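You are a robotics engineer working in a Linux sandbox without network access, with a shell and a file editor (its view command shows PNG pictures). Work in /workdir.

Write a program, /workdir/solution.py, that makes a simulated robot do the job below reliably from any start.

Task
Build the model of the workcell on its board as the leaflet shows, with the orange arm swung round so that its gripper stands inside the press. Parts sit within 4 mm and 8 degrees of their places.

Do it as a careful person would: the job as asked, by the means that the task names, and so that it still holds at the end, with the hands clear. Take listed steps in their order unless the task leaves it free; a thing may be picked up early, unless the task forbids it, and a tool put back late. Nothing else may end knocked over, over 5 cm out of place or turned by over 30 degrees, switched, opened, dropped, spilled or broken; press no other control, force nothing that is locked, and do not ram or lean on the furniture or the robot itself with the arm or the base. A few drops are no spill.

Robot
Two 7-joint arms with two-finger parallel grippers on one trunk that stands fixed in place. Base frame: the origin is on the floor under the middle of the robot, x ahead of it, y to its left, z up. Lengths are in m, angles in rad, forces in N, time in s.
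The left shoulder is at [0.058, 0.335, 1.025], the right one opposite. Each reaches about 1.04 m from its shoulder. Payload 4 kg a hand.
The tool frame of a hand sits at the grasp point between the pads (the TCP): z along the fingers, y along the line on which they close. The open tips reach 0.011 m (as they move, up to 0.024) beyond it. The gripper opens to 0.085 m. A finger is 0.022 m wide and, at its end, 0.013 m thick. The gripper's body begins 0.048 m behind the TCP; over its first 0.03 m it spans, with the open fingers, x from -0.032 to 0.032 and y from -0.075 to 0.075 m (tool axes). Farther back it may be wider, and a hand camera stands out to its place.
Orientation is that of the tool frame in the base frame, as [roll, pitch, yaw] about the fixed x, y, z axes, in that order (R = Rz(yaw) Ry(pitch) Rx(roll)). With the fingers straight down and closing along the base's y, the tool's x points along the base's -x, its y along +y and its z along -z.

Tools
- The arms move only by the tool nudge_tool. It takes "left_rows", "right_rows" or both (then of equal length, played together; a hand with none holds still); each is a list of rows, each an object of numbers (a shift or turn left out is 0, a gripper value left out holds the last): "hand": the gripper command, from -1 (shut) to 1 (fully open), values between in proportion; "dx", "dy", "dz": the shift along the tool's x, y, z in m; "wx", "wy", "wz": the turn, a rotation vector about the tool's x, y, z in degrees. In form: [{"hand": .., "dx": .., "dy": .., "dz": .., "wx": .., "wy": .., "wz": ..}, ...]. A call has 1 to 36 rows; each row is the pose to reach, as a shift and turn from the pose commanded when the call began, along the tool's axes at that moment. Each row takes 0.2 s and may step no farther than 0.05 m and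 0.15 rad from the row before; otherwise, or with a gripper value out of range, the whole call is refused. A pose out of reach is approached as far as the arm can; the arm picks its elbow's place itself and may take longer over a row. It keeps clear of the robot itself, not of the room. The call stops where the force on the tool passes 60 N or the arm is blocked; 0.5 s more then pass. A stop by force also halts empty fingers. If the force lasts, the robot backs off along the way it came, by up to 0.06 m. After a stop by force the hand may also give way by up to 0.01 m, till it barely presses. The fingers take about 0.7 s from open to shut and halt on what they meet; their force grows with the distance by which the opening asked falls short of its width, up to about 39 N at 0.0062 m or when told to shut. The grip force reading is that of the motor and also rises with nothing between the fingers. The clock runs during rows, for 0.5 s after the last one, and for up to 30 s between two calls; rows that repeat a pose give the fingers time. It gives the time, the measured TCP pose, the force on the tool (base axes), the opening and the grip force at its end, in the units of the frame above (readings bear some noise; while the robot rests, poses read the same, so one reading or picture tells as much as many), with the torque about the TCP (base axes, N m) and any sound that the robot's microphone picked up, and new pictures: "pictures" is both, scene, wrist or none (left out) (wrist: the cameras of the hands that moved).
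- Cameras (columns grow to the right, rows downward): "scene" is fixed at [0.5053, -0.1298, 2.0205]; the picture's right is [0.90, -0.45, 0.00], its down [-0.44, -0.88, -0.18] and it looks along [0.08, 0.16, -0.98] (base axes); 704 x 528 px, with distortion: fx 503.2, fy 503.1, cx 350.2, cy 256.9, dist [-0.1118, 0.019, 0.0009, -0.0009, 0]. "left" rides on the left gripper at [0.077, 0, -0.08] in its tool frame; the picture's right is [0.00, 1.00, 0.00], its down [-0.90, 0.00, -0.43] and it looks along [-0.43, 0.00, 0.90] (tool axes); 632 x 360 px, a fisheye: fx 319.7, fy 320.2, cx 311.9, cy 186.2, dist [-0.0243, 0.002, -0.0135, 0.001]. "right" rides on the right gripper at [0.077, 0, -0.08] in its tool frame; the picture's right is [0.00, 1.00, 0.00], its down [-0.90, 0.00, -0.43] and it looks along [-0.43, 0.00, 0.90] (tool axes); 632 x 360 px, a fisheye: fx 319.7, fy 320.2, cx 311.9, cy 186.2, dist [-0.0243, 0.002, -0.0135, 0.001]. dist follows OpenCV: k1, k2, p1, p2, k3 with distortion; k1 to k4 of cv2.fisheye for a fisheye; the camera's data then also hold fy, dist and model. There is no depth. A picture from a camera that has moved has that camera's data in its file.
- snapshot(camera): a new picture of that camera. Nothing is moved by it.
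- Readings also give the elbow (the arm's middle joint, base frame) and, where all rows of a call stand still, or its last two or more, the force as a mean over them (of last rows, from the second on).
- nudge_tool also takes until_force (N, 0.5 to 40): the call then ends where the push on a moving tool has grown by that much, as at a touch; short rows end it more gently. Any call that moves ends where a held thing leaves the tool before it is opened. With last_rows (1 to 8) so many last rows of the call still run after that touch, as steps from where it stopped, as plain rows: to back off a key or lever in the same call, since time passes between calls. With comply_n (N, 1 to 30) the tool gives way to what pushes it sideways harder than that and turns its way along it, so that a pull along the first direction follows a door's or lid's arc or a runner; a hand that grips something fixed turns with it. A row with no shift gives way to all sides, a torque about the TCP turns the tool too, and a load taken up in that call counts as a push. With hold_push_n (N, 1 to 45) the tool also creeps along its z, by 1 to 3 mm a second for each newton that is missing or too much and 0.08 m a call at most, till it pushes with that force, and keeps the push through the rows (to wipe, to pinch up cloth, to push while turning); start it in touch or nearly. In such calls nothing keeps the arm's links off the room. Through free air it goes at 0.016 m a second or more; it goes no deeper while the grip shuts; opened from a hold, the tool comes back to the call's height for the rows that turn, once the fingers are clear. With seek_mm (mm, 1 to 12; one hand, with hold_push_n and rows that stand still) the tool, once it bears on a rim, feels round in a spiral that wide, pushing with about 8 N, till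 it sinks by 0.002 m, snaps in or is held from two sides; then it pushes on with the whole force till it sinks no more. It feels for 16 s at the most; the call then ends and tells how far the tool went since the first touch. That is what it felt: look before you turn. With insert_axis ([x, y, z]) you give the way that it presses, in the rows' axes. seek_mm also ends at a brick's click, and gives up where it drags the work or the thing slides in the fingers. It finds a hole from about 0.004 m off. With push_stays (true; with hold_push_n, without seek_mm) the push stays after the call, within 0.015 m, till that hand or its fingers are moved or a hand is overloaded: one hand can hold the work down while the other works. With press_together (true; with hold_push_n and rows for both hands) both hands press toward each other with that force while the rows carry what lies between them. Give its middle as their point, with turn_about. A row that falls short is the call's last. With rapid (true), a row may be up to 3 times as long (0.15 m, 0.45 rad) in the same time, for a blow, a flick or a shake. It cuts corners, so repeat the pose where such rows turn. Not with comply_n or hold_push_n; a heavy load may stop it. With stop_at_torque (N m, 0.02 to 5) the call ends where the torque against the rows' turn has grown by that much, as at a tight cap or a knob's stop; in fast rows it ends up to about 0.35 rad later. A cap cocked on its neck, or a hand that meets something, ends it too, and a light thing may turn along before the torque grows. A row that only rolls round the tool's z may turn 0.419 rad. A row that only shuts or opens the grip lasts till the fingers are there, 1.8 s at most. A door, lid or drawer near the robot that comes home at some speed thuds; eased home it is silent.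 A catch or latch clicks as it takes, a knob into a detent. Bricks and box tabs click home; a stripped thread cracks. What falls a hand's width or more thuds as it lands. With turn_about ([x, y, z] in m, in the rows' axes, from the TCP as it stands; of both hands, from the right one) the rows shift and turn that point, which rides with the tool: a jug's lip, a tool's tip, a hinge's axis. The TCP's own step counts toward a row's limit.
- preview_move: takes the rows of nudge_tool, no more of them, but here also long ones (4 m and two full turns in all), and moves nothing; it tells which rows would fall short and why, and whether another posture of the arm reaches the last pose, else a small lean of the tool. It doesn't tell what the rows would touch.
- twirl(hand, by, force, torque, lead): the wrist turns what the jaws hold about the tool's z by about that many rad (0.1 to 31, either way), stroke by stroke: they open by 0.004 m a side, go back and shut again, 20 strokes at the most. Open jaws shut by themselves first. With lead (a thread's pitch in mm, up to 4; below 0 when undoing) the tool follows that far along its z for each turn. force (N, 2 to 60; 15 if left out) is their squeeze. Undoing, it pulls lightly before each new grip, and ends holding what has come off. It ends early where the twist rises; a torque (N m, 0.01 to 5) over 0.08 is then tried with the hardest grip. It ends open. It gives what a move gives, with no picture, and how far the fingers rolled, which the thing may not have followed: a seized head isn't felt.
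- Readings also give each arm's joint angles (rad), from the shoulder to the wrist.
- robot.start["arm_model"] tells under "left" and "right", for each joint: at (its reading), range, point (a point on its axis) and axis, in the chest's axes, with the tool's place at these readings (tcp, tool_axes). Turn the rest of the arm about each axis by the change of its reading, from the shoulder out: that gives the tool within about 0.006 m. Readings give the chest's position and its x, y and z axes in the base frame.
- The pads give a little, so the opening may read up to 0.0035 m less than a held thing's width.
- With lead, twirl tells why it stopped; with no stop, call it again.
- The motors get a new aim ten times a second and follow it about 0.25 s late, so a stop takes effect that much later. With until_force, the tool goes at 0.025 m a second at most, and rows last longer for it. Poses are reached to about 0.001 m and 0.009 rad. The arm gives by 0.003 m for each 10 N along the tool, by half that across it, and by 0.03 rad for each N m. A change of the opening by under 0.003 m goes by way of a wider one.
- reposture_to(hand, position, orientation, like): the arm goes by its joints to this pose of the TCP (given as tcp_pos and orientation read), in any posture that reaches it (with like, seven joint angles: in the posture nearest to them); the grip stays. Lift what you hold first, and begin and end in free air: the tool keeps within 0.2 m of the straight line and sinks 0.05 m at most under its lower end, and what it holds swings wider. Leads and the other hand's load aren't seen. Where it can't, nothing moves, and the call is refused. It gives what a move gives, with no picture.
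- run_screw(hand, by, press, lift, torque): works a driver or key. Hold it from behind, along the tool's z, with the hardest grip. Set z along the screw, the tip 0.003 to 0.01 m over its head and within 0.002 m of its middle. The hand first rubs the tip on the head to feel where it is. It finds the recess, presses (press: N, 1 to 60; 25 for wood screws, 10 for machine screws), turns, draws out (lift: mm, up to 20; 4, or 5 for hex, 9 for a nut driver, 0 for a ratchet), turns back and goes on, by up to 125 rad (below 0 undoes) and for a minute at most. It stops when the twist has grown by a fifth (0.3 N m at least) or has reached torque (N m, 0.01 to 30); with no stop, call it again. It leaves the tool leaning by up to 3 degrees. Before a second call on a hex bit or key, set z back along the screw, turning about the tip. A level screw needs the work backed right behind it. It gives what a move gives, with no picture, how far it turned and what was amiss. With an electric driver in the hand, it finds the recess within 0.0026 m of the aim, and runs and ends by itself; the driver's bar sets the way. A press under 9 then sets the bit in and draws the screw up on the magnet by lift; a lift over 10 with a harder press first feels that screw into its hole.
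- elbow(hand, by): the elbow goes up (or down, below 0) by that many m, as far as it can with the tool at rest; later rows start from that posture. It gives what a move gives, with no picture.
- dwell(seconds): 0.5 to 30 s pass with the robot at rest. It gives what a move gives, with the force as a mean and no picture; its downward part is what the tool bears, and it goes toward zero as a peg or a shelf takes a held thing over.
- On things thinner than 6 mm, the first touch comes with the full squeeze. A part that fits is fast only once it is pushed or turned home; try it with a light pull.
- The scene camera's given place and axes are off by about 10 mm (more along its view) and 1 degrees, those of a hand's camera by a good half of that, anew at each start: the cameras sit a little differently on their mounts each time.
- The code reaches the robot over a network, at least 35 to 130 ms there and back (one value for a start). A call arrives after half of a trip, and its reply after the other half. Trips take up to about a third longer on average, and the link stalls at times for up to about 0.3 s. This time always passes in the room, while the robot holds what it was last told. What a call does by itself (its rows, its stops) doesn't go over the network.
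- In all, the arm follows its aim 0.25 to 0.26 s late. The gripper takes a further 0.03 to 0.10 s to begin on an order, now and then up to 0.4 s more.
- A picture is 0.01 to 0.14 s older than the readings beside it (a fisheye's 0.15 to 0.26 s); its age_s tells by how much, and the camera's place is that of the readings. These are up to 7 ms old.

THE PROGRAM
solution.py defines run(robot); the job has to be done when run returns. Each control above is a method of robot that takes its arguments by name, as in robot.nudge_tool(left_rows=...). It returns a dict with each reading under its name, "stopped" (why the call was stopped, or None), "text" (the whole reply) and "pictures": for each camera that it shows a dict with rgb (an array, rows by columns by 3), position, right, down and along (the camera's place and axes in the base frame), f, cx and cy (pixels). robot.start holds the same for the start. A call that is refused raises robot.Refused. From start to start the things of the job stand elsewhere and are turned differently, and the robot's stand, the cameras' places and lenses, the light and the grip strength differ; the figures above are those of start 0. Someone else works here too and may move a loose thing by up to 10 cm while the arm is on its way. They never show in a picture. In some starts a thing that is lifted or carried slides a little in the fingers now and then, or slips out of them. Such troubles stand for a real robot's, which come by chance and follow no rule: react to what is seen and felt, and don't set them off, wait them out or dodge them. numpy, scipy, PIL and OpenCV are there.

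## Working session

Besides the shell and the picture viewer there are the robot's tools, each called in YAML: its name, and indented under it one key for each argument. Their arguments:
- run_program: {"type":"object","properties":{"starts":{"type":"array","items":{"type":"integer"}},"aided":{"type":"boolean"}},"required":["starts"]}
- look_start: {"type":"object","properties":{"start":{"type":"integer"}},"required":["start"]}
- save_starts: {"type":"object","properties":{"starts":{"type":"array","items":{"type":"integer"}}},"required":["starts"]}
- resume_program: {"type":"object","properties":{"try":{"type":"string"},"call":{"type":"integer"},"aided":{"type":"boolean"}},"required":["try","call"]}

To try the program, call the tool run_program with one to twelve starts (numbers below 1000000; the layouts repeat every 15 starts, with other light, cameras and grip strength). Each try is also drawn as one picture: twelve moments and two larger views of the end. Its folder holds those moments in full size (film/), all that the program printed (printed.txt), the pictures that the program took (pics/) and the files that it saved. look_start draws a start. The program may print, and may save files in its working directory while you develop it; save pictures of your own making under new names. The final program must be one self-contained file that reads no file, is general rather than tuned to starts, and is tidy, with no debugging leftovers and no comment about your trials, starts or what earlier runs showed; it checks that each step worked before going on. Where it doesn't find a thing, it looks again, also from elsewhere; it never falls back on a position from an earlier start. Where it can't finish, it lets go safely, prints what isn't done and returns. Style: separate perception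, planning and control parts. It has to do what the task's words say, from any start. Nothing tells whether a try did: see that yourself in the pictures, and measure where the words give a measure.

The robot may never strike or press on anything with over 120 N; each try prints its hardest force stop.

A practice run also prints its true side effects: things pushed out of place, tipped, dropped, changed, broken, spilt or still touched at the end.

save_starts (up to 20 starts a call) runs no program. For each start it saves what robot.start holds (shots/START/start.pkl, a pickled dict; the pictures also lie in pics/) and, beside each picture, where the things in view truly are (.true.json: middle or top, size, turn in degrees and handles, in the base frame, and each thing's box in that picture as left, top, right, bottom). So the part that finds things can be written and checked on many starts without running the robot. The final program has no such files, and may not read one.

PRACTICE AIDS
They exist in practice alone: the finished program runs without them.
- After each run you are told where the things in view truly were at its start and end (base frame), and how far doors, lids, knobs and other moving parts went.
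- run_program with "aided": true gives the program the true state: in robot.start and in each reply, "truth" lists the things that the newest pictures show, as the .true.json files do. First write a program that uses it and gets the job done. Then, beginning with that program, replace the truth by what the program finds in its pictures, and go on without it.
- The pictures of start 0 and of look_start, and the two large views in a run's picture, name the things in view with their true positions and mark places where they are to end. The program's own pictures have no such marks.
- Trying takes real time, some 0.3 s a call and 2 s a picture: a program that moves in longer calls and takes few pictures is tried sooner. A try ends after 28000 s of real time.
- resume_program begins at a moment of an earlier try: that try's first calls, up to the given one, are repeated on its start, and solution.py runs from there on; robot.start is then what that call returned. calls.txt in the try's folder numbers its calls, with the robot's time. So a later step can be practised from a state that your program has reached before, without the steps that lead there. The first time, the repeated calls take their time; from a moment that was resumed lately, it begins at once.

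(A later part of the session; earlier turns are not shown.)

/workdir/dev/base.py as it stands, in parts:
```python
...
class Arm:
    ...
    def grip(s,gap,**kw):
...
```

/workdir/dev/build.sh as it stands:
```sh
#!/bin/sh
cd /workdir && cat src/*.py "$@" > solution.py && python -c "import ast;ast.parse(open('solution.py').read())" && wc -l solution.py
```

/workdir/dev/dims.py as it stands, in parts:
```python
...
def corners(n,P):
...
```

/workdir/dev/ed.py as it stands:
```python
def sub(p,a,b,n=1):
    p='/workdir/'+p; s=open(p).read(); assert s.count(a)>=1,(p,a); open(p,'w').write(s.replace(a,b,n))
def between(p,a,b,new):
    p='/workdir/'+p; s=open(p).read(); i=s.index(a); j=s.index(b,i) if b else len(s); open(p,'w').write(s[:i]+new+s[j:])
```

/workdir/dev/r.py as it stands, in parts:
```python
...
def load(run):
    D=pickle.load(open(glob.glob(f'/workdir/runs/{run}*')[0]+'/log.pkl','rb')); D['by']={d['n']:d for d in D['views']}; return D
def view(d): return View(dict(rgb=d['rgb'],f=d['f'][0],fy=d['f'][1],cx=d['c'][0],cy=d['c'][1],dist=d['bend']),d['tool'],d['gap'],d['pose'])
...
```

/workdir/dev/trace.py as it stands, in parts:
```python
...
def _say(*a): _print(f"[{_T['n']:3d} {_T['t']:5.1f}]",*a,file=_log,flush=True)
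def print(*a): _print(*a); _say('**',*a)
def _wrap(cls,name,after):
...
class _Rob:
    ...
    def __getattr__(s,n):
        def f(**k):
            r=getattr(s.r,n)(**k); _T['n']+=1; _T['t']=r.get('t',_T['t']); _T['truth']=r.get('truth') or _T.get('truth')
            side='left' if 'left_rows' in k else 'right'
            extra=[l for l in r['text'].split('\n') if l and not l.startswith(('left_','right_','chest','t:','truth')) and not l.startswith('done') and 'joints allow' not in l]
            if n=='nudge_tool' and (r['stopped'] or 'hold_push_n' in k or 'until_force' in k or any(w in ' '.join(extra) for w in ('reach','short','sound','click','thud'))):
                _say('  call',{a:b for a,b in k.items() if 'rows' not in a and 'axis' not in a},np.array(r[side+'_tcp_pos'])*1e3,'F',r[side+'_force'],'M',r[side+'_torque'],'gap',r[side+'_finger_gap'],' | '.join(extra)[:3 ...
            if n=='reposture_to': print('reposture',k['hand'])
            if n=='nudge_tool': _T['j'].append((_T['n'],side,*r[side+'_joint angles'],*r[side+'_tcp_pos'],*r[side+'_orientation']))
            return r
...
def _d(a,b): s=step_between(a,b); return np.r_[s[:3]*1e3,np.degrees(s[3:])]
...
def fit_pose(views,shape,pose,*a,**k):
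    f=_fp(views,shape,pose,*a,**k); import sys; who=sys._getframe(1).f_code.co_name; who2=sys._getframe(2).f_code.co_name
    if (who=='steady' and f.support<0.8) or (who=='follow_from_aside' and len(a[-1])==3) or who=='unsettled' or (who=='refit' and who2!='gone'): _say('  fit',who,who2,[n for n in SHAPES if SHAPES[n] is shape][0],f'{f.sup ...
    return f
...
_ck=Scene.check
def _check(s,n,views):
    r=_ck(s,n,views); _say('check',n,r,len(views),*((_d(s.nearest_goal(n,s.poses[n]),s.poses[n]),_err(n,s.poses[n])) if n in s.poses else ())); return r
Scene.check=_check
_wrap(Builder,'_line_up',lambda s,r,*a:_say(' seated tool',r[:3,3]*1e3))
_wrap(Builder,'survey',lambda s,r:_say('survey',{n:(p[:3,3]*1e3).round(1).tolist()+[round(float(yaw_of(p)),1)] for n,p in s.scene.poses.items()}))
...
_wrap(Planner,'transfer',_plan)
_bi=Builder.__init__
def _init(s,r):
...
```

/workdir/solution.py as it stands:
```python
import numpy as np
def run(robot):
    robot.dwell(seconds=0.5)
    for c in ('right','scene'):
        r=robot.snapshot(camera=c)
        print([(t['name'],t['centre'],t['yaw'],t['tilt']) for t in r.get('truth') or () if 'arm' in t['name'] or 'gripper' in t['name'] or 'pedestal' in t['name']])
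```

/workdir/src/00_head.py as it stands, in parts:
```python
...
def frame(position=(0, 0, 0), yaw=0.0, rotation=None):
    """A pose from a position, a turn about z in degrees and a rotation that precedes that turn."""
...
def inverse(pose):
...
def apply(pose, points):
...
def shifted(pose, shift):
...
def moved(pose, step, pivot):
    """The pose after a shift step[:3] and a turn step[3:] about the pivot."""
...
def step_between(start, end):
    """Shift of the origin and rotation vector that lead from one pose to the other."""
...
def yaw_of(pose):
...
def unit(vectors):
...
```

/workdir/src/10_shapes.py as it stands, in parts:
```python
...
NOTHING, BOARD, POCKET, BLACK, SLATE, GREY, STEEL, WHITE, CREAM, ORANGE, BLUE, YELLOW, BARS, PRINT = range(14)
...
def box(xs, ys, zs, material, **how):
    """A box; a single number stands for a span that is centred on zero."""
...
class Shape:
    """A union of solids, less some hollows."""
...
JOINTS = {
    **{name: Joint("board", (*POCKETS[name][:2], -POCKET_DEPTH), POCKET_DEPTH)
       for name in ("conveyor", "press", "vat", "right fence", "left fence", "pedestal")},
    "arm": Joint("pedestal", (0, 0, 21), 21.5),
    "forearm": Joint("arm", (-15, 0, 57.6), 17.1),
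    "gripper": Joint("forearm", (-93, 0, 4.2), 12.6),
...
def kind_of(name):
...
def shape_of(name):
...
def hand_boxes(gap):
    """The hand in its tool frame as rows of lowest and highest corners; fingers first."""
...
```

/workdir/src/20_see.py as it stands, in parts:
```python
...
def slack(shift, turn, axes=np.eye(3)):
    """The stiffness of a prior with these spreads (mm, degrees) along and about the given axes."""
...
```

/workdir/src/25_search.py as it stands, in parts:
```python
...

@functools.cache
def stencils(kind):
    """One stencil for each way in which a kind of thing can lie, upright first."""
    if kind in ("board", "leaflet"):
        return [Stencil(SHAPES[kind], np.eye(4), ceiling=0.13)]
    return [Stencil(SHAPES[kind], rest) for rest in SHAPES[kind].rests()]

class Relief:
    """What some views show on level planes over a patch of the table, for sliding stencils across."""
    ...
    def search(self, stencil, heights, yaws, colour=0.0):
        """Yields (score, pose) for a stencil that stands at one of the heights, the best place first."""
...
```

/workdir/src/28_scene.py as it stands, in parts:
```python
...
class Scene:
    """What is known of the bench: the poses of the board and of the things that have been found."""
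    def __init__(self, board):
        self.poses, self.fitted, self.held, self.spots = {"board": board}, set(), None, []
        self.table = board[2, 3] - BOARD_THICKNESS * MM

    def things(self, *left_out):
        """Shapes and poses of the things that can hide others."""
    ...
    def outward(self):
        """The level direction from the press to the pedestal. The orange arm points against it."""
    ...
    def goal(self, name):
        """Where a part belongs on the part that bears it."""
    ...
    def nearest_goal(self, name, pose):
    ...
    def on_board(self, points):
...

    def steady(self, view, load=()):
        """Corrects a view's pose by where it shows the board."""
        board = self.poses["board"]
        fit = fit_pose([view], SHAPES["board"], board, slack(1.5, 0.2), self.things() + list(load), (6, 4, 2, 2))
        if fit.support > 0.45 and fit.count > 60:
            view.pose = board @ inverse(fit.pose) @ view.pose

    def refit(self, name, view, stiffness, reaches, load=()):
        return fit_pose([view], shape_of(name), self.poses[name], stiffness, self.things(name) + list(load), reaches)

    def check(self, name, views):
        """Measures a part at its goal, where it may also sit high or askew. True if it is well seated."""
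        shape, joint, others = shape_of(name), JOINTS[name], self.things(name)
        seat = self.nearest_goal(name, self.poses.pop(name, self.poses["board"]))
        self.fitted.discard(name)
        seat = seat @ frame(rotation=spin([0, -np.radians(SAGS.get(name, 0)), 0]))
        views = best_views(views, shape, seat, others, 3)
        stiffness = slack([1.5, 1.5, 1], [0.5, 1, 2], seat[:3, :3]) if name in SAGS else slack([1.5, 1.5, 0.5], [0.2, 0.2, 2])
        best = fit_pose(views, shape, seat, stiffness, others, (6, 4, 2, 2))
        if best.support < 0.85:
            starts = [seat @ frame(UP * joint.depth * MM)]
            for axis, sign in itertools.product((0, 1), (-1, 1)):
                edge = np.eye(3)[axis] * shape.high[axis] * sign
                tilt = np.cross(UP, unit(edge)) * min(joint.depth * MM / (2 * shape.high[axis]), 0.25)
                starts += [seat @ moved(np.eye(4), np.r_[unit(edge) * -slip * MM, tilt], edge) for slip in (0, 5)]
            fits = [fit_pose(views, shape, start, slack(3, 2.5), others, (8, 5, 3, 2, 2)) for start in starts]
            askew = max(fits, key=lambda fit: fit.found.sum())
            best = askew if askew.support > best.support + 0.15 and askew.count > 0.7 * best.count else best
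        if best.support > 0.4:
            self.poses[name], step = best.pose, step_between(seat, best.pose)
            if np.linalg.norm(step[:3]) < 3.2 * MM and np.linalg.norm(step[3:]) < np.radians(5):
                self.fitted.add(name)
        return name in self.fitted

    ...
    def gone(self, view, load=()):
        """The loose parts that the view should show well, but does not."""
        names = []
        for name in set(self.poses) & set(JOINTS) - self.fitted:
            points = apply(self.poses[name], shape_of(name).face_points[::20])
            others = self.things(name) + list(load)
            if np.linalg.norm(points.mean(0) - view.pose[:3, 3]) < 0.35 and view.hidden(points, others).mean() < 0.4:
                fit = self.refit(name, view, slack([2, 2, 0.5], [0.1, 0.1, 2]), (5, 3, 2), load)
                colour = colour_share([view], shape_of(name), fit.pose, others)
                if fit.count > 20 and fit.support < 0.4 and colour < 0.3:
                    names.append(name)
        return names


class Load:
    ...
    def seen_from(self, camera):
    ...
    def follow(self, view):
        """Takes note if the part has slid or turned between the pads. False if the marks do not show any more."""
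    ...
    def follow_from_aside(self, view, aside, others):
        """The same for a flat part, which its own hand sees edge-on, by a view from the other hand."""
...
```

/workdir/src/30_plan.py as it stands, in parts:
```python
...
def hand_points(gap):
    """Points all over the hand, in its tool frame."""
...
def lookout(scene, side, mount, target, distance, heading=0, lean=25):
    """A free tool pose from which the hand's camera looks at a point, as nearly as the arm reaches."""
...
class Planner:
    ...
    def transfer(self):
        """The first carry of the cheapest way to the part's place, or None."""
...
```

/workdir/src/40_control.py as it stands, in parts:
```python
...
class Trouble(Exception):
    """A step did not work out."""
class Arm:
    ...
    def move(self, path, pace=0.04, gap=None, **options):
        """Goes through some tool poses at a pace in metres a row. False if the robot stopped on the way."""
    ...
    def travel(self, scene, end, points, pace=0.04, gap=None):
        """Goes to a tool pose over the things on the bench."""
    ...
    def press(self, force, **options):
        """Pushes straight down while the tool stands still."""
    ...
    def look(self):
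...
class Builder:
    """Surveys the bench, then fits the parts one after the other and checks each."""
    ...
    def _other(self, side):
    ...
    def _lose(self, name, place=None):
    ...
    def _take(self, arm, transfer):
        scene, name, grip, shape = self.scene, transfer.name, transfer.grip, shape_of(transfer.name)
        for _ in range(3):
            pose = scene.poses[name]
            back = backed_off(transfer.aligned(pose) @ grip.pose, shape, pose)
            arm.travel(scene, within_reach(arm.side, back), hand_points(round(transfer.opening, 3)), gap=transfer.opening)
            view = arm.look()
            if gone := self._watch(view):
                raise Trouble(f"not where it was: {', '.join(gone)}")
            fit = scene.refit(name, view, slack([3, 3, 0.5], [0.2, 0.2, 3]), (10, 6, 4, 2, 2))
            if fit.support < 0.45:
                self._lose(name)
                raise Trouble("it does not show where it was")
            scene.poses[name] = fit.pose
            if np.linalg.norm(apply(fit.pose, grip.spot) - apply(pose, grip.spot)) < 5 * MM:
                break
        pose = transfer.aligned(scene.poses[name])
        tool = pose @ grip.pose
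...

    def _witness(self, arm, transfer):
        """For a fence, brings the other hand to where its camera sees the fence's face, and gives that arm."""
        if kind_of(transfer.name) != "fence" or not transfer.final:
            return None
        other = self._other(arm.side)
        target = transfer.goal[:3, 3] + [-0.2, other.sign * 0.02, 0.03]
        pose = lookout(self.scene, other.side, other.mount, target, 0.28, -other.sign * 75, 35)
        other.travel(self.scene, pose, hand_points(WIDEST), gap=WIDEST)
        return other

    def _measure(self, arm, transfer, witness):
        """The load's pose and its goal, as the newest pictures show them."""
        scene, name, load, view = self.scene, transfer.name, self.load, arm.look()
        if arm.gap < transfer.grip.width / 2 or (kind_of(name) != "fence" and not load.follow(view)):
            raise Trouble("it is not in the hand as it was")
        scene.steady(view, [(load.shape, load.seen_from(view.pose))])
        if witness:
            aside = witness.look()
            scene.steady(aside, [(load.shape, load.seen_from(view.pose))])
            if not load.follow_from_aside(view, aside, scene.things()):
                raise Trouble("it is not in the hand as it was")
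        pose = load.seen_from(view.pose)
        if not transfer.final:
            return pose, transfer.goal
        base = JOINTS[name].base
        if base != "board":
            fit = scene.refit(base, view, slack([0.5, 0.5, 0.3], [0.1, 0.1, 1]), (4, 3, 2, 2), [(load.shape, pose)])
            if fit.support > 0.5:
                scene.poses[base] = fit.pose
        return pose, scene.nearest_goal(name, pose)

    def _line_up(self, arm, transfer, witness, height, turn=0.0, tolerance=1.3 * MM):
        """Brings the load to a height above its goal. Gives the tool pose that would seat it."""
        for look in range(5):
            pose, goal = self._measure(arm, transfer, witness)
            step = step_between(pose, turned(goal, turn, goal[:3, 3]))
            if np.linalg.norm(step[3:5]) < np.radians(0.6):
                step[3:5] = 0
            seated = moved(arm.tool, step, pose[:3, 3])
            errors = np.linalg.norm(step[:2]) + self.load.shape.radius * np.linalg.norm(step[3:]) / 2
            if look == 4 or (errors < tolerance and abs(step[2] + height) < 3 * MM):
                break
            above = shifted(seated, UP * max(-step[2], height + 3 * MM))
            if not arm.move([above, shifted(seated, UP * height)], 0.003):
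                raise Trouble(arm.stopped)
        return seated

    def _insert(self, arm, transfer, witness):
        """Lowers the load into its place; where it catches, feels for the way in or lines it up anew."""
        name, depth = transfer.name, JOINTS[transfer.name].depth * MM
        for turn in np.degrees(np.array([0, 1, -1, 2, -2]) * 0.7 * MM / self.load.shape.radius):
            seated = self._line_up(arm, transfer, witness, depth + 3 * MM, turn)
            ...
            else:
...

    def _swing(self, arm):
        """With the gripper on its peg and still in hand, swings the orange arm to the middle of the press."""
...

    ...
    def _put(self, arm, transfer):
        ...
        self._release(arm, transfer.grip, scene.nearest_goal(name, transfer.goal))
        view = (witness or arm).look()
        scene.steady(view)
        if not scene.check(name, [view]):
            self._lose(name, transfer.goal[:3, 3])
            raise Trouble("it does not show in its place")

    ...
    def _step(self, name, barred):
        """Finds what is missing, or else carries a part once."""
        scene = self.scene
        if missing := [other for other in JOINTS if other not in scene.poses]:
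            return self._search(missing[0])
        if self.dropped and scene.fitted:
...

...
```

```bash
cd /workdir && cp /tmp/keep_solution.py solution.py
grep -h "unsettled" runs/013_start{2,31,19}/trace.txt | awk '{print $6,$7}' | sort | tr '\n' ';'; echo; grep -h "check" runs/013_start{2,31,19,26}/trace.txt | cut -c1-150; cat dev/lib.py | head -60; cat dev/u3.py | head -40
```

```text
arm 0.61/277;arm 0.89/261;arm 0.90/274;cabinet 0.77/348;cabinet 0.86/313;cabinet 0.90/307;conveyor 0.86/699;conveyor 0.95/692;conveyor 0.96/730;crown 0.86/444;crown 0.92/462;crown 0.96/446;fence 0.82/862;fence 0.86/687;fence 0.91/906;fence 0.93/629;fence 0.93/907;fence 0.94/600;forearm 0.77/507;forearm 0.79/571;forearm 0.89/551;gripper 0.49/397;gripper 0.76/309;gripper 0.82/304;pedestal 0.51/172;pedestal 0.58/155;pedestal 0.72/160;press 0.67/296;press 0.69/295;press 0.70/305;vat 0.75/646;vat 0.90/589;vat 0.90/604;
[ 64 142.7] check conveyor True 1 [-1.12 -0.19  0.39 -0.01  0.03 -0.31] ERR [ 4.81  4.17 -0.23] tilt 0.0/0
[ 96 190.4] check press True 1 [-0.24  0.03  0.13  0.06  0.   -0.36] ERR [1.58 4.31 0.35] tilt 0.1/0
[121 227.2] check vat True 1 [-0.58 -0.28  0.09  0.02  0.02 -0.1 ] ERR [ 1.26  5.09 -0.19] tilt 0.0/0
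[153 286.2] check right fence True 1 [ 1.46  0.33  0.04  0.13 -0.18  0.2 ] ERR [ 5.2   5.61 -0.44] tilt 0.2/0
[184 333.4] check left fence True 1 [ 1.15  0.31 -0.15  0.08 -0.14  0.38] ERR [ 3.88  5.63 -0.62] tilt 0.2/0
[207 369.9] check pedestal False 1 [-3.67  0.56  6.84 -2.26 -0.2  -0.04] ERR [1.14 4.74 6.8 ] tilt 2.3/0
[214 379.9] check pedestal True 2 [-0.36  0.23  0.56  0.01  0.    0.25] ERR [4.52 3.57 0.53] tilt 0.0/0
[246 426.3] check arm True 1 [-0.42  0.68  0.97 -0.34  0.05  0.35] ERR [3.49 4.33 0.72] tilt 0.3/0
[269 463.6] check forearm True 1 [-0.46  0.76  0.75 -2.8   0.04  0.66] ERR [ 3.43  4.51 -0.11] tilt 3.1/3
[294 495.6] check gripper False 1
[301 509.2] check gripper True 2 [ 1.74 -1.05 -0.71 -2.3  -0.09 -1.51] ERR [ 1.08  3.69 -2.95] tilt 5.4/9
[329 546.9] check crown False 1 [-3.06 -0.14  1.57  0.52 -0.34 -0.06] ERR [-2.53  3.01  1.22] tilt 0.7/0
[335 553.0] check crown False 2 [-0.65 -2.43 -2.68  4.88  1.78 -0.09] ERR [ 0.24 -0.02 -3.07] tilt 5.3/0
[359 596.0] check crown True 1 [ 0.9  -0.78  0.19  0.02 -0.    0.78] ERR [ 1.61  3.7  -0.12] tilt 0.1/0
[391 637.4] check cabinet False 1 [-1.8  -0.39  3.6  -0.77 -2.24 -0.29] ERR [-0.45  2.98  3.17] tilt 2.4/0
[397 643.0] check cabinet True 2 [-0.32  0.67  0.17  0.01  0.01  0.66] ERR [ 1.8   3.77 -0.25] tilt 0.1/0
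[ 63 130.2] check conveyor True 1 [-0.13  0.32 -0.    0.03 -0.04 -0.08] ERR [ 0.64  0.91 -1.5 ] tilt 0.1/0
[ 85 165.4] check press True 1 [ 0.15  0.02  0.06  0.06 -0.01 -0.52] ERR [ 0.61  0.66 -0.59] tilt 0.1/0
[107 211.1] check vat True 1 [-0.12 -0.35 -0.16  0.02  0.09  0.09] ERR [ 0.43  1.09 -1.3 ] tilt 0.1/0
[134 247.0] check right fence True 1 [ 1.34  0.65 -0.03  0.11 -0.25  0.78] ERR [ 2.13  0.93 -1.37] tilt 0.3/0
[160 284.8] check left fence True 1 [ 1.52  0.3  -0.07  0.1  -0.26  0.37] ERR [ 2.55  0.58 -1.42] tilt 0.3/0
[185 318.9] check pedestal True 1 [-0.26  0.71  0.37 -0.   -0.02  0.18] ERR [ 1.82  1.41 -0.52] tilt 0.0/0
[211 358.4] check arm True 1 [-0.09 -0.19  0.63 -0.05  0.1  -0.32] ERR [ 1.72 -0.3  -0.58] tilt 0.1/0
[242 432.5] check forearm True 1 [-0.17  0.62  0.9  -3.21 -0.02  0.97] ERR [ 1.36  0.81 -1.26] tilt 3.3/3
[264 463.7] check gripper True 1 [ 0.99 -0.42 -0.73 -2.39 -0.09 -0.  ] ERR [ 0.91  0.39 -1.37] tilt 5.6/5
[291 500.7] check crown True 1 [ 0.47 -0.2   0.67  0.    0.06  0.1 ] ERR [-0.01  0.32 -0.66] tilt 0.1/0
[318 531.0] check cabinet True 1 [-1.04  0.46 -0.13  0.   -0.01 -0.44] ERR [-0.01  0.82 -1.36] tilt 0.1/0
[ 65 121.8] check conveyor True 1 [ 0.07 -0.15  0.2  -0.   -0.09 -0.09] ERR [ 0.16 -0.1  -0.08] tilt 0.1/0
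[ 90 157.7] check press True 1 [-0.15 -0.22  0.13 -0.   -0.19  0.02] ERR [-0.67 -0.23  0.7 ] tilt 0.2/0
[112 186.6] check vat True 1 [-0.17 -0.59  0.26  0.01 -0.21  0.17] ERR [-0.68 -0.45  0.33] tilt 0.2/0
[144 225.5] check right fence True 1 [ 1.37 -0.18 -0.04  0.13 -0.24  0.96] ERR [ 1.16 -0.09 -0.17] tilt 0.3/0
[173 272.1] check left fence True 1 [ 1.01 -0.17 -0.21  0.05 -0.21  0.55] ERR [ 0.65 -0.   -0.35] tilt 0.2/0
[196 322.1] check pedestal True 1 [-0.03  1.23  0.34 -0.02 -0.04  0.62] ERR [0.89 0.22 0.66] tilt 0.0/0
[219 355.5] check arm True 1 [-0.26  0.3   0.41 -0.08  0.1   0.51] ERR [ 0.72 -0.72  0.4 ] tilt 0.1/0
[244 387.3] check forearm True 1 [ 0.45  0.54  1.33 -2.58  0.05 -0.11] ERR [0.94 0.36 0.55] tilt 2.7/2
[327 495.6] check gripper False 1
[334 508.4] check gripper True 2 [ 0.9  -1.6  -1.02 -3.22 -0.01 -0.18] ERR [-0.45  7.74 -9.18] tilt 5.9/18
[355 536.6] check crown True 1 [-0.57 -0.24  0.09  0.    0.    0.02] ERR [-0.32 -0.45  0.06] tilt 0.2/0
[376 562.1] check cabinet True 1 [ 0.82  0.03  0.11 -0.01  0.03 -0.1 ] ERR [-0.64 -0.21 -0.44] tilt 0.2/0
[ 63 133.8] check conveyor True 1 [-0.31  0.29  0.09 -0.05  0.08 -0.02] ERR [ 2.63  2.22 -0.98] tilt 0.1/0
[ 89 189.7] check press True 1 [-0.44 -0.45  0.09  0.12  0.01 -0.1 ] ERR [ 0.9   2.39 -0.13] tilt 0.1/0
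[111 217.9] check vat True 1 [ 0.33 -0.25  0.01  0.01 -0.05 -0.15] ERR [ 1.62  2.55 -0.7 ] tilt 0.1/0
[139 256.2] check right fence True 1 [ 1.19 -0.12 -0.17 -0.08 -0.25 -0.72] ERR [ 4.01  2.7  -1.08] tilt 0.3/0
[166 297.1] check left fence True 1 [ 1.16  0.07  0.05  0.08 -0.1  -0.11] ERR [ 3.27  2.76 -0.86] tilt 0.1/0
[197 334.9] check pedestal True 1 [-0.26  0.38  0.63  0.01  0.    0.08] ERR [2.83 2.34 0.17] tilt 0.0/0
[220 367.4] check arm True 1 [-0.12  0.62  0.46  0.08  0.03 -0.46] ERR [ 2.51  1.41 -0.07] tilt 0.1/0
[245 399.1] check forearm True 1 [-0.17  0.39  0.95 -2.28 -0.01  0.39] ERR [2.48 2.09 0.07] tilt 2.2/3
import glob,json,pickle,sys,time
from PIL import Image,ImageDraw
for _f in sorted(glob.glob('/workdir/src/*.py')): exec(compile(open(_f).read(),_f,'exec'))
np.set_printoptions(suppress=True,precision=2,linewidth=200)
_NOM=frame([0.077,0,-0.08],rotation=np.array([[0,1,0],[-0.903,0,-0.4296],[-0.4296,0,0.903]]).T)
X0=dict(left=[-0.3,0,-9.2,-19.5,-0.5,-1.8],right=[5.8,1.2,3.2,-0.7,2.8,-1.3])
def mkview(p,side,gap=0.085):
    R=Rotation.from_matrix(np.array([p['right'],p['down'],p['along']]).T).as_matrix(); T=frame(p['position'],rotation=R); x=np.array(X0[side])*1e-3
    return View(p,T@inverse(_NOM),gap,T@frame(x[:3],rotation=spin(x[3:])))
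def pic(n,side,run='005_start2'):
    f=f'/workdir/runs/{run}/pics/{n:03d}_{side}'; p=json.load(open(f+'.json')); p['rgb']=np.array(Image.open(f+'.png').convert('RGB')); return mkview(p,side)
NAMES={'model press':'press','model press crown':'crown','model cabinet':'cabinet','model vat':'vat','model conveyor':'conveyor','model fence':'fence','model pedestal':'pedestal','orange model arm':'arm','orange model forearm':'forearm','model gripper':'gripper','layout board':'board','model leaflet':'leaflet'}
def truepose(t):
    n=NAMES[t['name']]; T=frame(t['centre'],t['yaw']); return n,T@frame(-SHAPES[n].middle)
def overlay(view,items,z=3,pad=12,crop=True,lone=False,tag='',gain=1.0,maxw=None):
    os=[edges_of(view,s,T,[o for o in items if o[1] is not T],lone) for s,T in items]
    px=np.vstack([o.pixels for o in os]) if crop else np.zeros((0,2))
    if len(px): lo=np.maximum(px.min(0)-pad,0).astype(int); hi=np.minimum(px.max(0)+pad,[632,360]).astype(int)
    else: lo=np.array([0,0]); hi=np.array([632,360])
    if maxw: z=maxw/max(hi-lo)
    im=cv2.resize(view.rgb[lo[1]:hi[1],lo[0]:hi[0]],None,fx=z,fy=z,interpolation=cv2.INTER_CUBIC); im=(255*(im/255.)**(1/gain)).astype(np.uint8)
    for o in os:
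        off,w=o.match(2)
        for p,a,b in zip((o.pixels-lo+.5)*z-.5,off,w):
            cv2.circle(im,tuple((p*16).astype(int)),14,(0,255,0) if abs(a)<.8 and b>.1 else (255,0,255),-1,cv2.LINE_AA,4)
    cv2.putText(im,tag,(3,12),0,0.45,(255,255,0),1,cv2.LINE_AA); return im
def pack(ims,out='/workdir/v/a.png',W=1900):
    x=y=h=0; pl=[]
    for im in ims:
        if x+im.shape[1]>W: x=0;y+=h+4;h=0
        pl.append((x,y,im)); x+=im.shape[1]+4; h=max(h,im.shape[0])
    C=np.zeros((y+h,max(x+im.shape[1] for x,y,im in pl),3),np.uint8)
    for x,y,im in pl: C[y:y+im.shape[0],x:x+im.shape[1]]=im
    Image.fromarray(C).save(out)
from r import *
import copy
rng=np.random.default_rng(0)
def episodes(run):
    D=load(run); V=D['views']
    for i,d in enumerate(V):
        if d['load'] and not V[i-1]['load']:
            name,place=d['load']; ref=V[i-1]; later=[]
            for e in V[i:]:
                if not e['load']: break
                later.append(e)
            yield name,ref,place,later
def fresh(d,D_mount):
    v=view(d); v.pose=d['tool']@D_mount; return v
if __name__=='__main__':
  for run in sys.argv[1:]:
    M=load(run)['mounts']
    for name,ref,place,later in episodes(run):
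        v=fresh(ref,M[ref['side']]); L=Load(name,v,v.pose@place,[]); out=[]; errs=[]
        for e in later[:3]:
            w=fresh(e,M[e['side']]); p0=L.place.copy(); P=L.seen_from(w.pose)
            k=fit_edges(lambda p:[Edges(w,apply(p,L.marks),L.sideways@p[:3,:3].T,1.)],P,slack(.15,.1),(2,2))
            ok=L.follow(w); s=step_between(p0,L.place)
            out.append(f"{k.support:.2f}/{k.found[L.telling].mean():.2f}"+('' if ok else 'GONE')+(f" SLID{np.linalg.norm(s[:3])*1e3:.1f}" if np.abs(s).max()>1e-9 else '')); L.place=p0
        w=fresh(later[0],M[ref['side']]); P=L.seen_from(w.pose); ax=w.tool[:3,:3]; t=time.time()
        for k in range(8):
            K=copy.copy(L); sl=np.r_[ax@[rng.normal()*1.5e-3,0,-rng.uniform(0,8e-3)],ax[:,1]*np.radians(rng.normal()*6)]
            K.place=inverse(w.pose)@moved(P,sl,w.tool[:3,3]); K.follow(w); s=step_between(P,K.seen_from(w.pose)); errs.append(f"{np.linalg.norm(s[:3])*1e3:.1f}/{np.degrees(np.linalg.norm(s[3:])):.1f}")
        print(f"{name:11s} n{len(L.marks)}/{L.telling.sum()}",' '.join(out),'|',' '.join(errs),f'{(time.time()-t)/8:.1f}s')
```

```bash
cd /workdir/dev && cat > b1.py <<'E'
from r import *
def scene_of(d):
    s=Scene(d['poses']['board']); s.poses=dict(d['poses']); return s
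if __name__=='__main__':
  for run in sys.argv[1:]:
    D=load(run); M=D['mounts']; out=[]
    for d in D['views']:
        if not d['poses']: continue
        v=view(d); raw=d['tool']@M[d['side']]
        if np.abs(raw-d['pose']).max()<1e-9 and not d['load']: continue
        v.pose=raw; s=scene_of(d); ld=[]
        if d['load']:
            ld=[(shape_of(d['load'][0]),raw@d['load'][1])]
        f=fit_pose([v],SHAPES['board'],s.poses['board'],slack(1.5,.2),s.things()+ld,(6,4,2,2))
        st=step_between(s.poses['board'],f.pose)
        out.append(f"{d['n']}:{f.support:.2f}/{f.count}/{np.linalg.norm(st[:2])*1e3:.1f}")
    print(run,' '.join(out))
E
python b1.py 013_start2 013_start31
```

```text
013_start2 54:0.98/374/0.9 57:0.97/373/0.8 63:1.00/619/2.6 77:0.95/422/4.1 80:0.96/392/3.3 83:0.90/392/3.6 89:0.99/427/3.1 103:0.84/477/4.2 106:0.88/448/4.0 111:0.95/406/4.6 127:0.99/531/3.6 129:0.85/479/3.3 132:0.99/554/2.4 134:0.91/482/3.5 139:0.98/494/3.5 154:0.96/467/4.0 156:0.82/391/3.7 159:0.97/481/3.9 161:0.85/398/3.8 166:0.97/410/3.7 180:0.87/458/2.5 183:0.70/423/2.7 186:0.88/431/1.9 189:0.69/416/3.6 192:0.86/434/2.8 197:0.92/518/4.3 212:0.97/374/4.5 215:0.98/358/3.7 220:0.95/350/3.6 234:0.91/339/1.4 237:0.94/344/2.7 240:0.95/355/3.5 245:0.91/382/3.4 258:0.29/35/0.9
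013_start31 54:0.99/353/0.8 57:1.00/307/1.4 63:1.00/571/1.3 77:0.96/409/1.7 80:0.96/366/1.9 85:1.00/445/2.3 98:0.93/544/3.5 101:0.94/498/1.5 107:0.92/538/1.7 122:0.96/301/0.9 124:0.98/486/1.8 127:0.99/313/1.9 129:0.91/485/1.8 134:0.99/461/1.8 148:0.98/513/1.0 150:0.94/357/2.6 153:0.98/503/1.6 155:0.88/370/2.8 160:0.98/343/2.6 174:0.69/428/0.3 177:0.90/406/2.5 180:0.91/395/2.1 185:0.94/459/1.2 200:0.98/307/2.0 203:0.97/333/0.9 206:0.96/342/2.2 211:1.00/300/1.4 225:1.00/311/0.8 228:0.98/309/1.9 233:0.98/359/1.4 236:0.97/309/1.8 242:0.98/334/2.2 255:0.99/197/2.8 258:0.97/198/2.4 264:1.00/181/2.1 277:0.99/226/1.8 280:0.73/152/3.9 283:0.92/198/2.4 286:1.00/178/1.4 291:0.99/284/2.0 304:0.98/293/2.6 307:0.66/278/3.5 310:0.99/286/2.8 313:0.99/275/2.6 318:0.99/342/3.0 321:0.99/294/2.0 324:1.00/295/1.5 328:0.99/379/1.2 331:1.00/352/0.8
```

```bash
cd /workdir/dev && python - <<'E'
from ed import *
sub('dev/r.py',"glob.glob(f'/workdir/runs/{run}*')[0]","sorted(glob.glob(f'/workdir/runs/{run}*'))[0]")
E
cat > b1.py <<'E'
from r import *
def scene_of(d):
    s=Scene(d['poses']['board']); s.poses=dict(d['poses']); return s
def steadied(run):
    D=load(run); M=D['mounts']
    for d in D['views']:
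        if not d['poses']: continue
        v=view(d); raw=d['tool']@M[d['side']]
        if np.abs(raw-d['pose']).max()<1e-9 and not d['load']: continue
        v.pose=raw; s=scene_of(d); ld=[]
        if d['load'] and d['gap']<0.07: ld=[(shape_of(d['load'][0]),raw@d['load'][1])]
        yield d,v,s,ld
B=SHAPES['board']
def A(v,b,o): return fit_pose([v],B,b,slack(1.5,.2),o,(6,4,2,2))
def C(v,b,o):
    f=fit_pose([v],B,b,slack([4,4,1],[.1,.1,1]),o,(14,9,6))
    return fit_pose([v],B,f.pose,slack(1.5,.2),o,(4,2,2))
def S(v,b,o,R=0.03):
    st=stencils('board')[0]; rel=Relief([v],b[:2,3]-R,b[:2,3]+R,st.radius,3*MM)
    _,p=next(rel.search(st,[b[2,3]],yaw_of(b)+np.arange(-3,4)))
    return C(v,p,o)
if __name__=='__main__':
  for run in sys.argv[1:]:
    out=[]; T=np.zeros(3)
    for d,v,s,ld in steadied(run):
        b=s.poses['board']; o=s.things()+ld; r=[]
        for k,F in enumerate((A,C,S)):
            t=time.time(); f=F(v,b,o); T[k]+=time.time()-t; r.append(f)
        if min(f.support for f in r)<0.8: out.append(f"{d['n']}/{r[0].count}:"+','.join(f"{f.support:.2f}({np.linalg.norm(step_between(b,f.pose)[:2])*1e3:.0f})" for f in r))
    print(run,T,' '.join(out))
E
python b1.py 013_start2 013_start31 013_start19 013_start9
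```

```text
013_start2 [3.61 5.59 6.48] 55/322:1.00(0),0.99(0),0.59(21) 58/258:0.98(1),0.99(1),0.61(15) 81/363:0.61(2),0.94(7),0.94(7) 87/403:0.64(3),0.96(7),0.96(7) 90/386:0.48(5),0.95(8),0.95(8) 109/347:0.71(1),0.97(7),0.57(16) 112/397:0.78(4),0.90(7),0.90(7) 115/403:0.75(4),0.85(6),0.86(6) 135/251:0.74(4),0.98(7),0.73(13) 140/279:0.78(4),0.98(6),0.66(13) 145/273:0.77(5),1.00(6),0.66(13) 198/453:0.36(1),0.94(6),0.94(6) 201/436:0.37(0),0.86(5),0.86(5) 207/503:0.55(5),0.95(6),0.95(6) 214/432:0.92(7),0.93(7),0.68(11) 231/315:0.46(1),0.95(7),0.82(12) 234/403:0.90(4),0.96(6),0.79(12) 260/300:0.42(1),0.98(6),0.84(13) 263/292:0.30(4),0.98(7),0.28(18) 282/216:0.60(4),0.94(6),0.53(24) 288/201:0.85(5),0.88(5),0.53(24) 294/239:0.54(4),0.91(7),0.39(19) 314/198:0.43(4),0.73(6),0.61(15) 317/190:0.56(5),0.73(7),0.57(6) 320/146:0.83(5),0.97(7),0.78(5) 323/154:0.77(5),0.99(6),0.82(5) 329/281:0.67(4),0.96(6),0.96(6) 332/476:0.73(4),0.88(7),0.88(7) 347/238:0.68(6),0.94(8),0.94(8) 376/265:0.80(1),0.97(7),0.98(7) 382/254:0.73(5),0.66(6),0.91(8) 385/256:0.71(6),0.73(6),0.97(7) 391/271:0.70(5),0.95(7),0.95(7) 407/388:0.76(4),0.98(7),0.98(7)
013_start31 [2.41 3.71 4.25] 122/301:0.96(1),0.97(1),0.68(16) 127/313:0.99(2),0.98(2),0.66(17) 174/428:0.69(0),0.92(3),0.92(3) 264/181:1.00(2),1.00(2),0.31(31) 277/226:0.99(2),0.71(4),0.62(13) 280/152:0.73(4),0.99(2),0.61(13) 286/178:1.00(1),0.99(1),0.61(15) 307/278:0.66(3),0.64(4),0.99(3) 310/286:0.99(3),0.69(4),0.62(19)
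013_start19 [2.8  4.31 5.  ] 106/451:1.00(0),1.00(0),0.62(16) 127/285:0.96(2),0.95(2),0.69(18) 137/302:0.90(1),0.90(1),0.63(18) 196/429:0.97(1),0.97(1),0.61(11) 257/184:0.97(1),0.98(1),0.51(28) 281/171:0.96(2),0.95(2),0.56(27) 287/167:0.96(1),0.97(1),0.51(31) 347/211:0.95(1),0.94(1),0.59(16) 350/208:0.90(1),0.90(1),0.56(4) 382/280:1.00(0),1.00(0),0.24(31)
013_start9 [0.87 1.31 1.63] 80/402:0.72(3),0.94(6),0.94(6) 91/384:0.46(5),0.98(7),0.98(7) 123/143:0.84(3),1.00(6),0.18(33) 127/235:0.96(5),0.97(5),0.27(31) 133/232:0.88(5),0.92(5),0.60(6) 139/244:0.86(6),0.87(6),0.12(42) 152/240:0.93(5),0.95(5),0.11(35) 158/242:0.88(6),0.87(6),0.13(43)
```

```bash
cd /workdir/dev && cp -r ../src ../src_bak013 && python - <<'E'
from ed import *
between('src/28_scene.py','    def steady(','    def check(','''    def steady(self, view, load=()):
        """Corrects a view's pose by where it shows the board, which is loose and may have been pushed a little."""
        board, others, fits = self.poses["board"], self.things() + list(load), []
        for x, y in sorted(itertools.product(range(-8, 9, 4), repeat=2), key=np.linalg.norm):
            start = shifted(self.board_seen, [x * MM, y * MM, 0])
            fits.append(fit_pose([view], SHAPES["board"], start, slack(1.8, [0.2, 0.2, 0.4]), others, (6, 4, 2, 2)))
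            if fits[-1].support > 0.88 or fits[-1].count < 60:
                break
        fit = max(fits, key=lambda fit: fit.support)
        if fit.support > 0.5 and fit.count > 60:
            view.pose = board @ inverse(fit.pose) @ view.pose
            if np.linalg.norm((fit.pose - self.board_seen)[:2, 3]) > 3.5 * MM and fit.count > 200:
                self.board_seen = frame([*fit.pose[:2, 3], board[2, 3]], yaw_of(fit.pose))

    def catch_up(self):
        """Moves the board, and all that is on it, to where it was last seen."""
        motion = self.board_seen @ inverse(self.poses["board"])
        riders = [name for name, pose in self.poses.items() if self.on_board(pose[:3, 3])]
        self.poses.update({name: motion @ self.poses[name] for name in riders})

    def refit(self, name, views, stiffness, reaches, load=()):
        return fit_pose(views, shape_of(name), self.poses[name], stiffness, self.things(name) + list(load), reaches)

''')
sub('src/28_scene.py','''        self.table = board[2, 3] - BOARD_THICKNESS * MM
''','''        self.table, self.board_seen = board[2, 3] - BOARD_THICKNESS * MM, board
''')
sub('src/28_scene.py','self.refit(name, view, slack([2, 2, 0.5]','self.refit(name, [view], slack([2, 2, 0.5]')
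sub('src/40_control.py','scene.refit(name, view, slack([3, 3, 0.5]','scene.refit(name, [view], slack([3, 3, 0.5]')
E
cat > b2.py <<'E'
from b1 import *
for run in sys.argv[1:]:
    out=[]; seen=None; import builtins
    fp=fit_pose; L=[]
    def fit_pose(*a,**k): f=fp(*a,**k); L.append(f); return f
    import lib; lib.fit_pose=fit_pose
    for d,v,s,ld in steadied(run):
        if seen is not None: s.board_seen=seen
        old=s.board_seen; L.clear(); s.steady(v,ld); seen=s.board_seen; f=max(L,key=lambda f:f.support)
        if len(L)>1 or seen is not old: out.append(f"{d['n']}:{len(L)}x{f.support:.2f}/{f.count}"+(f" ->{(seen-s.poses['board'])[:2,3]*1e3}{yaw_of(seen):.1f}" if seen is not old else ''))
    lib.fit_pose=fit_pose=fp
    print(run,' '.join(out))
E
python b2.py 013_start2 013_start31 013_start19 013_start9 013_start26
```

```text
013_start2 64:1x0.99/451 ->[-3.72 -4.39]-90.8 115:25x0.86/392 169:25x0.87/513 174:25x0.87/513 179:25x0.88/513 201:25x0.86/450
013_start31 174:2x0.92/438 280:2x0.99/183 307:2x0.98/291
013_start19 163:25x0.87/434
013_start9 63:1x0.97/538 ->[-2.51 -5.03]-90.6 139:25x0.88/246 158:25x0.87/245
013_start26 77:1x0.94/424 ->[-1.87 -3.7 ]-90.5 103:25x0.85/476 106:4x0.89/449 129:25x0.88/563 156:25x0.87/504 180:25x0.88/458 183:4x0.88/416 192:25x0.87/434
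```

```bash
cd /workdir/dev && python - <<'E'
from ed import *
sub('src/28_scene.py','fits[-1].support > 0.88','fits[-1].support > 0.84')
between('src/28_scene.py','            for axis, sign in itertools.product((0, 1), (-1, 1)):','            fits = [fit_pose(views, shape, start, slack(3, 2.5)','''            for axis, corner in itertools.product((0, 1), (shape.low, shape.high)):
                edge = np.eye(3)[axis] * corner[axis]
                tilt = np.cross(UP, unit(edge)) * min(joint.depth * MM / (shape.high - shape.low)[axis], 0.25)
                starts += [seat @ moved(np.eye(4), np.r_[unit(edge) * -slip * MM, tilt * share], edge)
                           for slip, share in ((0, 0.5), (0, 1), (5, 1), (8, 1.4))]
''')
sub('src/28_scene.py','''    def check(self, name, views):
        """Measures a part at its goal, where it may also sit high or askew. True if it is well seated."""
        shape, joint, others = shape_of(name), JOINTS[name], self.things(name)
''','''    def stands_still(self, name, spot, views, load):
        """Whether a spot on a part (mm, in its frame) still shows about where it was."""
        fit, spot = self.refit(name, views, slack(3, 2), (8, 5, 3, 2, 2), load), np.array(spot) * MM
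        return fit.support > 0.5 and np.linalg.norm(apply(fit.pose, spot) - apply(self.poses[name], spot)) < 5.5 * MM

    def check(self, name, views, load=()):
        """Measures a part at its goal, where it may also sit high or askew. True if it is well seated."""
        shape, joint, others = shape_of(name), JOINTS[name], self.things(name) + list(load)
''')
sub('src/28_scene.py','''            if np.linalg.norm(step[:3]) < 3.2 * MM and np.linalg.norm(step[3:]) < np.radians(5):''','''            if best.support > 0.55 and np.linalg.norm(step[:3]) < 3.2 * MM and np.linalg.norm(step[3:]) < np.radians(5):''')
open('/workdir/src/10_shapes.py','a').write('''

@functools.cache
def hand_shape(gap):
    return Shape([box(*corners.T / MM, BLACK) for corners in hand_boxes(gap)], spacing=0)
''')
between('src/40_control.py','    def _witness(','    def _line_up(','''    def _witness(self, arm, transfer):
        """Where a hand sees too little of its own work, brings the other to look on, and gives that arm."""
        if kind_of(transfer.name) not in ("fence", "gripper") or not transfer.final:
            return None
        other = self._other(arm.side)
        target = transfer.goal[:3, 3] + ([-0.18, 0, -0.05] if transfer.name == "gripper" else [-0.2, other.sign * 0.02, 0.03])
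        pose = lookout(self.scene, other.side, other.mount, target, 0.26, -other.sign * 75, 35)
        other.travel(self.scene, pose, hand_points(WIDEST), gap=WIDEST)
        return other

    def _behold(self, arm, witness):
        """Steadied views of a hand and its witness, and the shapes and poses of that hand and its load."""
        views = [each.look() for each in (arm, witness) if each]
        load = [(self.load.shape, self.load.seen_from(views[0].pose))] if self.load else []
        for view in views:
            self.scene.steady(view, load)
        hand = views[0].pose @ inverse(arm.mount)
        return views, [(hand_shape(round(arm.gap, 3)), hand)] * bool(witness)

    def _measure(self, arm, transfer, witness):
        """The load's pose and its goal, as the newest pictures show them."""
        scene, name, load = self.scene, transfer.name, self.load
        views, hand = self._behold(arm, witness)
        if kind_of(name) == "fence":
            found = not witness or load.follow_from_aside(*views, scene.things())
        else:
            found = load.follow(views[0])
        if not found or arm.gap < transfer.grip.width / 2:
            raise Trouble("it is not in the hand as it was")
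        pose, base = load.seen_from(views[0].pose), JOINTS[name].base
        if not transfer.final:
            return pose, transfer.goal
        if base != "board":
            stiffness = slack(1, [0.7, 0.7, 1]) if witness else slack([0.5, 0.5, 0.3], [0.1, 0.1, 1])
            fit = scene.refit(base, views, stiffness, (5, 3, 2, 2), [(load.shape, pose), *hand])
            if fit.support > 0.5:
                scene.poses[base] = fit.pose
        return pose, scene.nearest_goal(name, pose)

''')
between('src/40_control.py','    def _insert(','    def _swing(','''    def _push_in(self, arm, seated, depth, seek):
        """Lowers the load and presses on it; on a rim it may feel for the way in. True if it went in."""
        arm.move([shifted(seated, UP * (depth + 1.5 * MM)), shifted(seated, -2 * MM * UP)], 0.002, until_force=4)
        for options in [{}] + [{"seek_mm": 3}] * seek:
            if arm.gap > 1.5 * MM:
                arm.press(5, **options)
                if arm.tool[2, 3] - seated[2, 3] < depth / 2:
                    return True
        return False

    def _slip_on(self, arm, seated, depth, witness):
        """Lowers the gripper onto its peg. A miss is not felt, since the orange arm yields, but it can be seen."""
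        seated, joint = shifted(seated, -0.7 * MM * self.scene.outward()), JOINTS["gripper"]
        arm.move([shifted(seated, UP * (depth + 1.5 * MM)), shifted(seated, UP * depth / 3)], 0.002, until_force=3)
        views, hand = self._behold(arm, witness)
        load = [(self.load.shape, self.load.seen_from(views[0].pose)), *hand]
        if not self.scene.stands_still(joint.base, joint.place, views, load):
            return False
        arm.move([shifted(arm.tool, UP * (seated[2, 3] - 3 * MM - arm.tool[2, 3]))], 0.0015, until_force=2.5)
        return True

    def _insert(self, arm, transfer, witness):
        """Puts the load into its place; where it catches, lifts it and lines it up anew."""
        name, depth = transfer.name, JOINTS[transfer.name].depth * MM
        for number, twist in enumerate(np.degrees(np.array([0, 0, 1, -1, 2, -2]) * 0.7 * MM / self.load.shape.radius)):
            seated = self._line_up(arm, transfer, witness, depth + 3 * MM, twist)
            if name == "gripper":
                entered = self._slip_on(arm, seated, depth, witness)
            else:
                entered = self._push_in(arm, seated, depth, seek=number > 0)
            if arm.gap < transfer.grip.width / 2:
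                raise Trouble("it has left the hand")
            if entered:
                return
            if not arm.move([shifted(arm.tool, UP * (seated[2, 3] + depth + 8 * MM - arm.tool[2, 3]))], 0.005):
                raise Trouble(arm.stopped)
        raise Trouble("it does not go in")

''')
between('src/40_control.py','        view = (witness or arm).look()','            self._lose(name, transfer.goal','''        if not scene.check(name, *self._behold(arm, witness)):
''')
sub('src/40_control.py','''        scene = self.scene
        if missing :=''','''        scene = self.scene
        scene.catch_up()
        if missing :=''')
sub('dev/trace.py',"lambda s,r,*a:_say(' seated","lambda s,r,*a,**k:_say(' seated")
sub('dev/trace.py',"def _check(s,n,views):\n    r=_ck(s,n,views);","def _check(s,n,views,*a):\n    r=_ck(s,n,views,*a);")
sub('dev/trace.py',"(who=='steady' and f.support<0.8) or","(who=='check' and len(a[-1])==4) or")
sub('dev/trace.py',"_bi=Builder.__init__","""_wrap(Scene,'stands_still',lambda s,r,*a:_say(' stands_still',r))
_st=Scene.steady
def _steady(s,v,*a):
    b=s.board_seen; p=v.pose; _st(s,v,*a)
    if v.pose is p: _say('  not steadied')
    if s.board_seen is not b: _say('** board moved',_d(b,s.board_seen))
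Scene.steady=_steady
_bi=Builder.__init__""")
sub('dev/trace.py',"' | '.join(extra)[:330]","' | '.join(extra).replace('the force on the tool changed by as much as was asked; the commanded pose now lies on the row\\'s line, as far along as the tool got','touch').replace('; the commanded pose is now the measured one','')[:250]")
E
cat > subset.py <<'E'

_und=Builder.undone
Builder.undone=lambda s:[n for n in _und(s) if n in ('press','pedestal','arm','forearm','gripper')]
_so=Builder._slip_on; _cnt=[0]
def _slip(s,arm,seated,*a):
    _cnt[0]+=1; o=s.scene.outward()
    if _cnt[0]==1: seated=shifted(seated,o*4*MM); _say('induced miss y')
    if _cnt[0]==2: seated=shifted(seated,np.cross(UP,o)*3.5*MM); _say('induced miss x')
    return _so(s,arm,seated,*a)
Builder._slip_on=_slip
E
cd /workdir && dev/build.sh dev/trace.py dev/subset.py
```

```text
1823 solution.py
```

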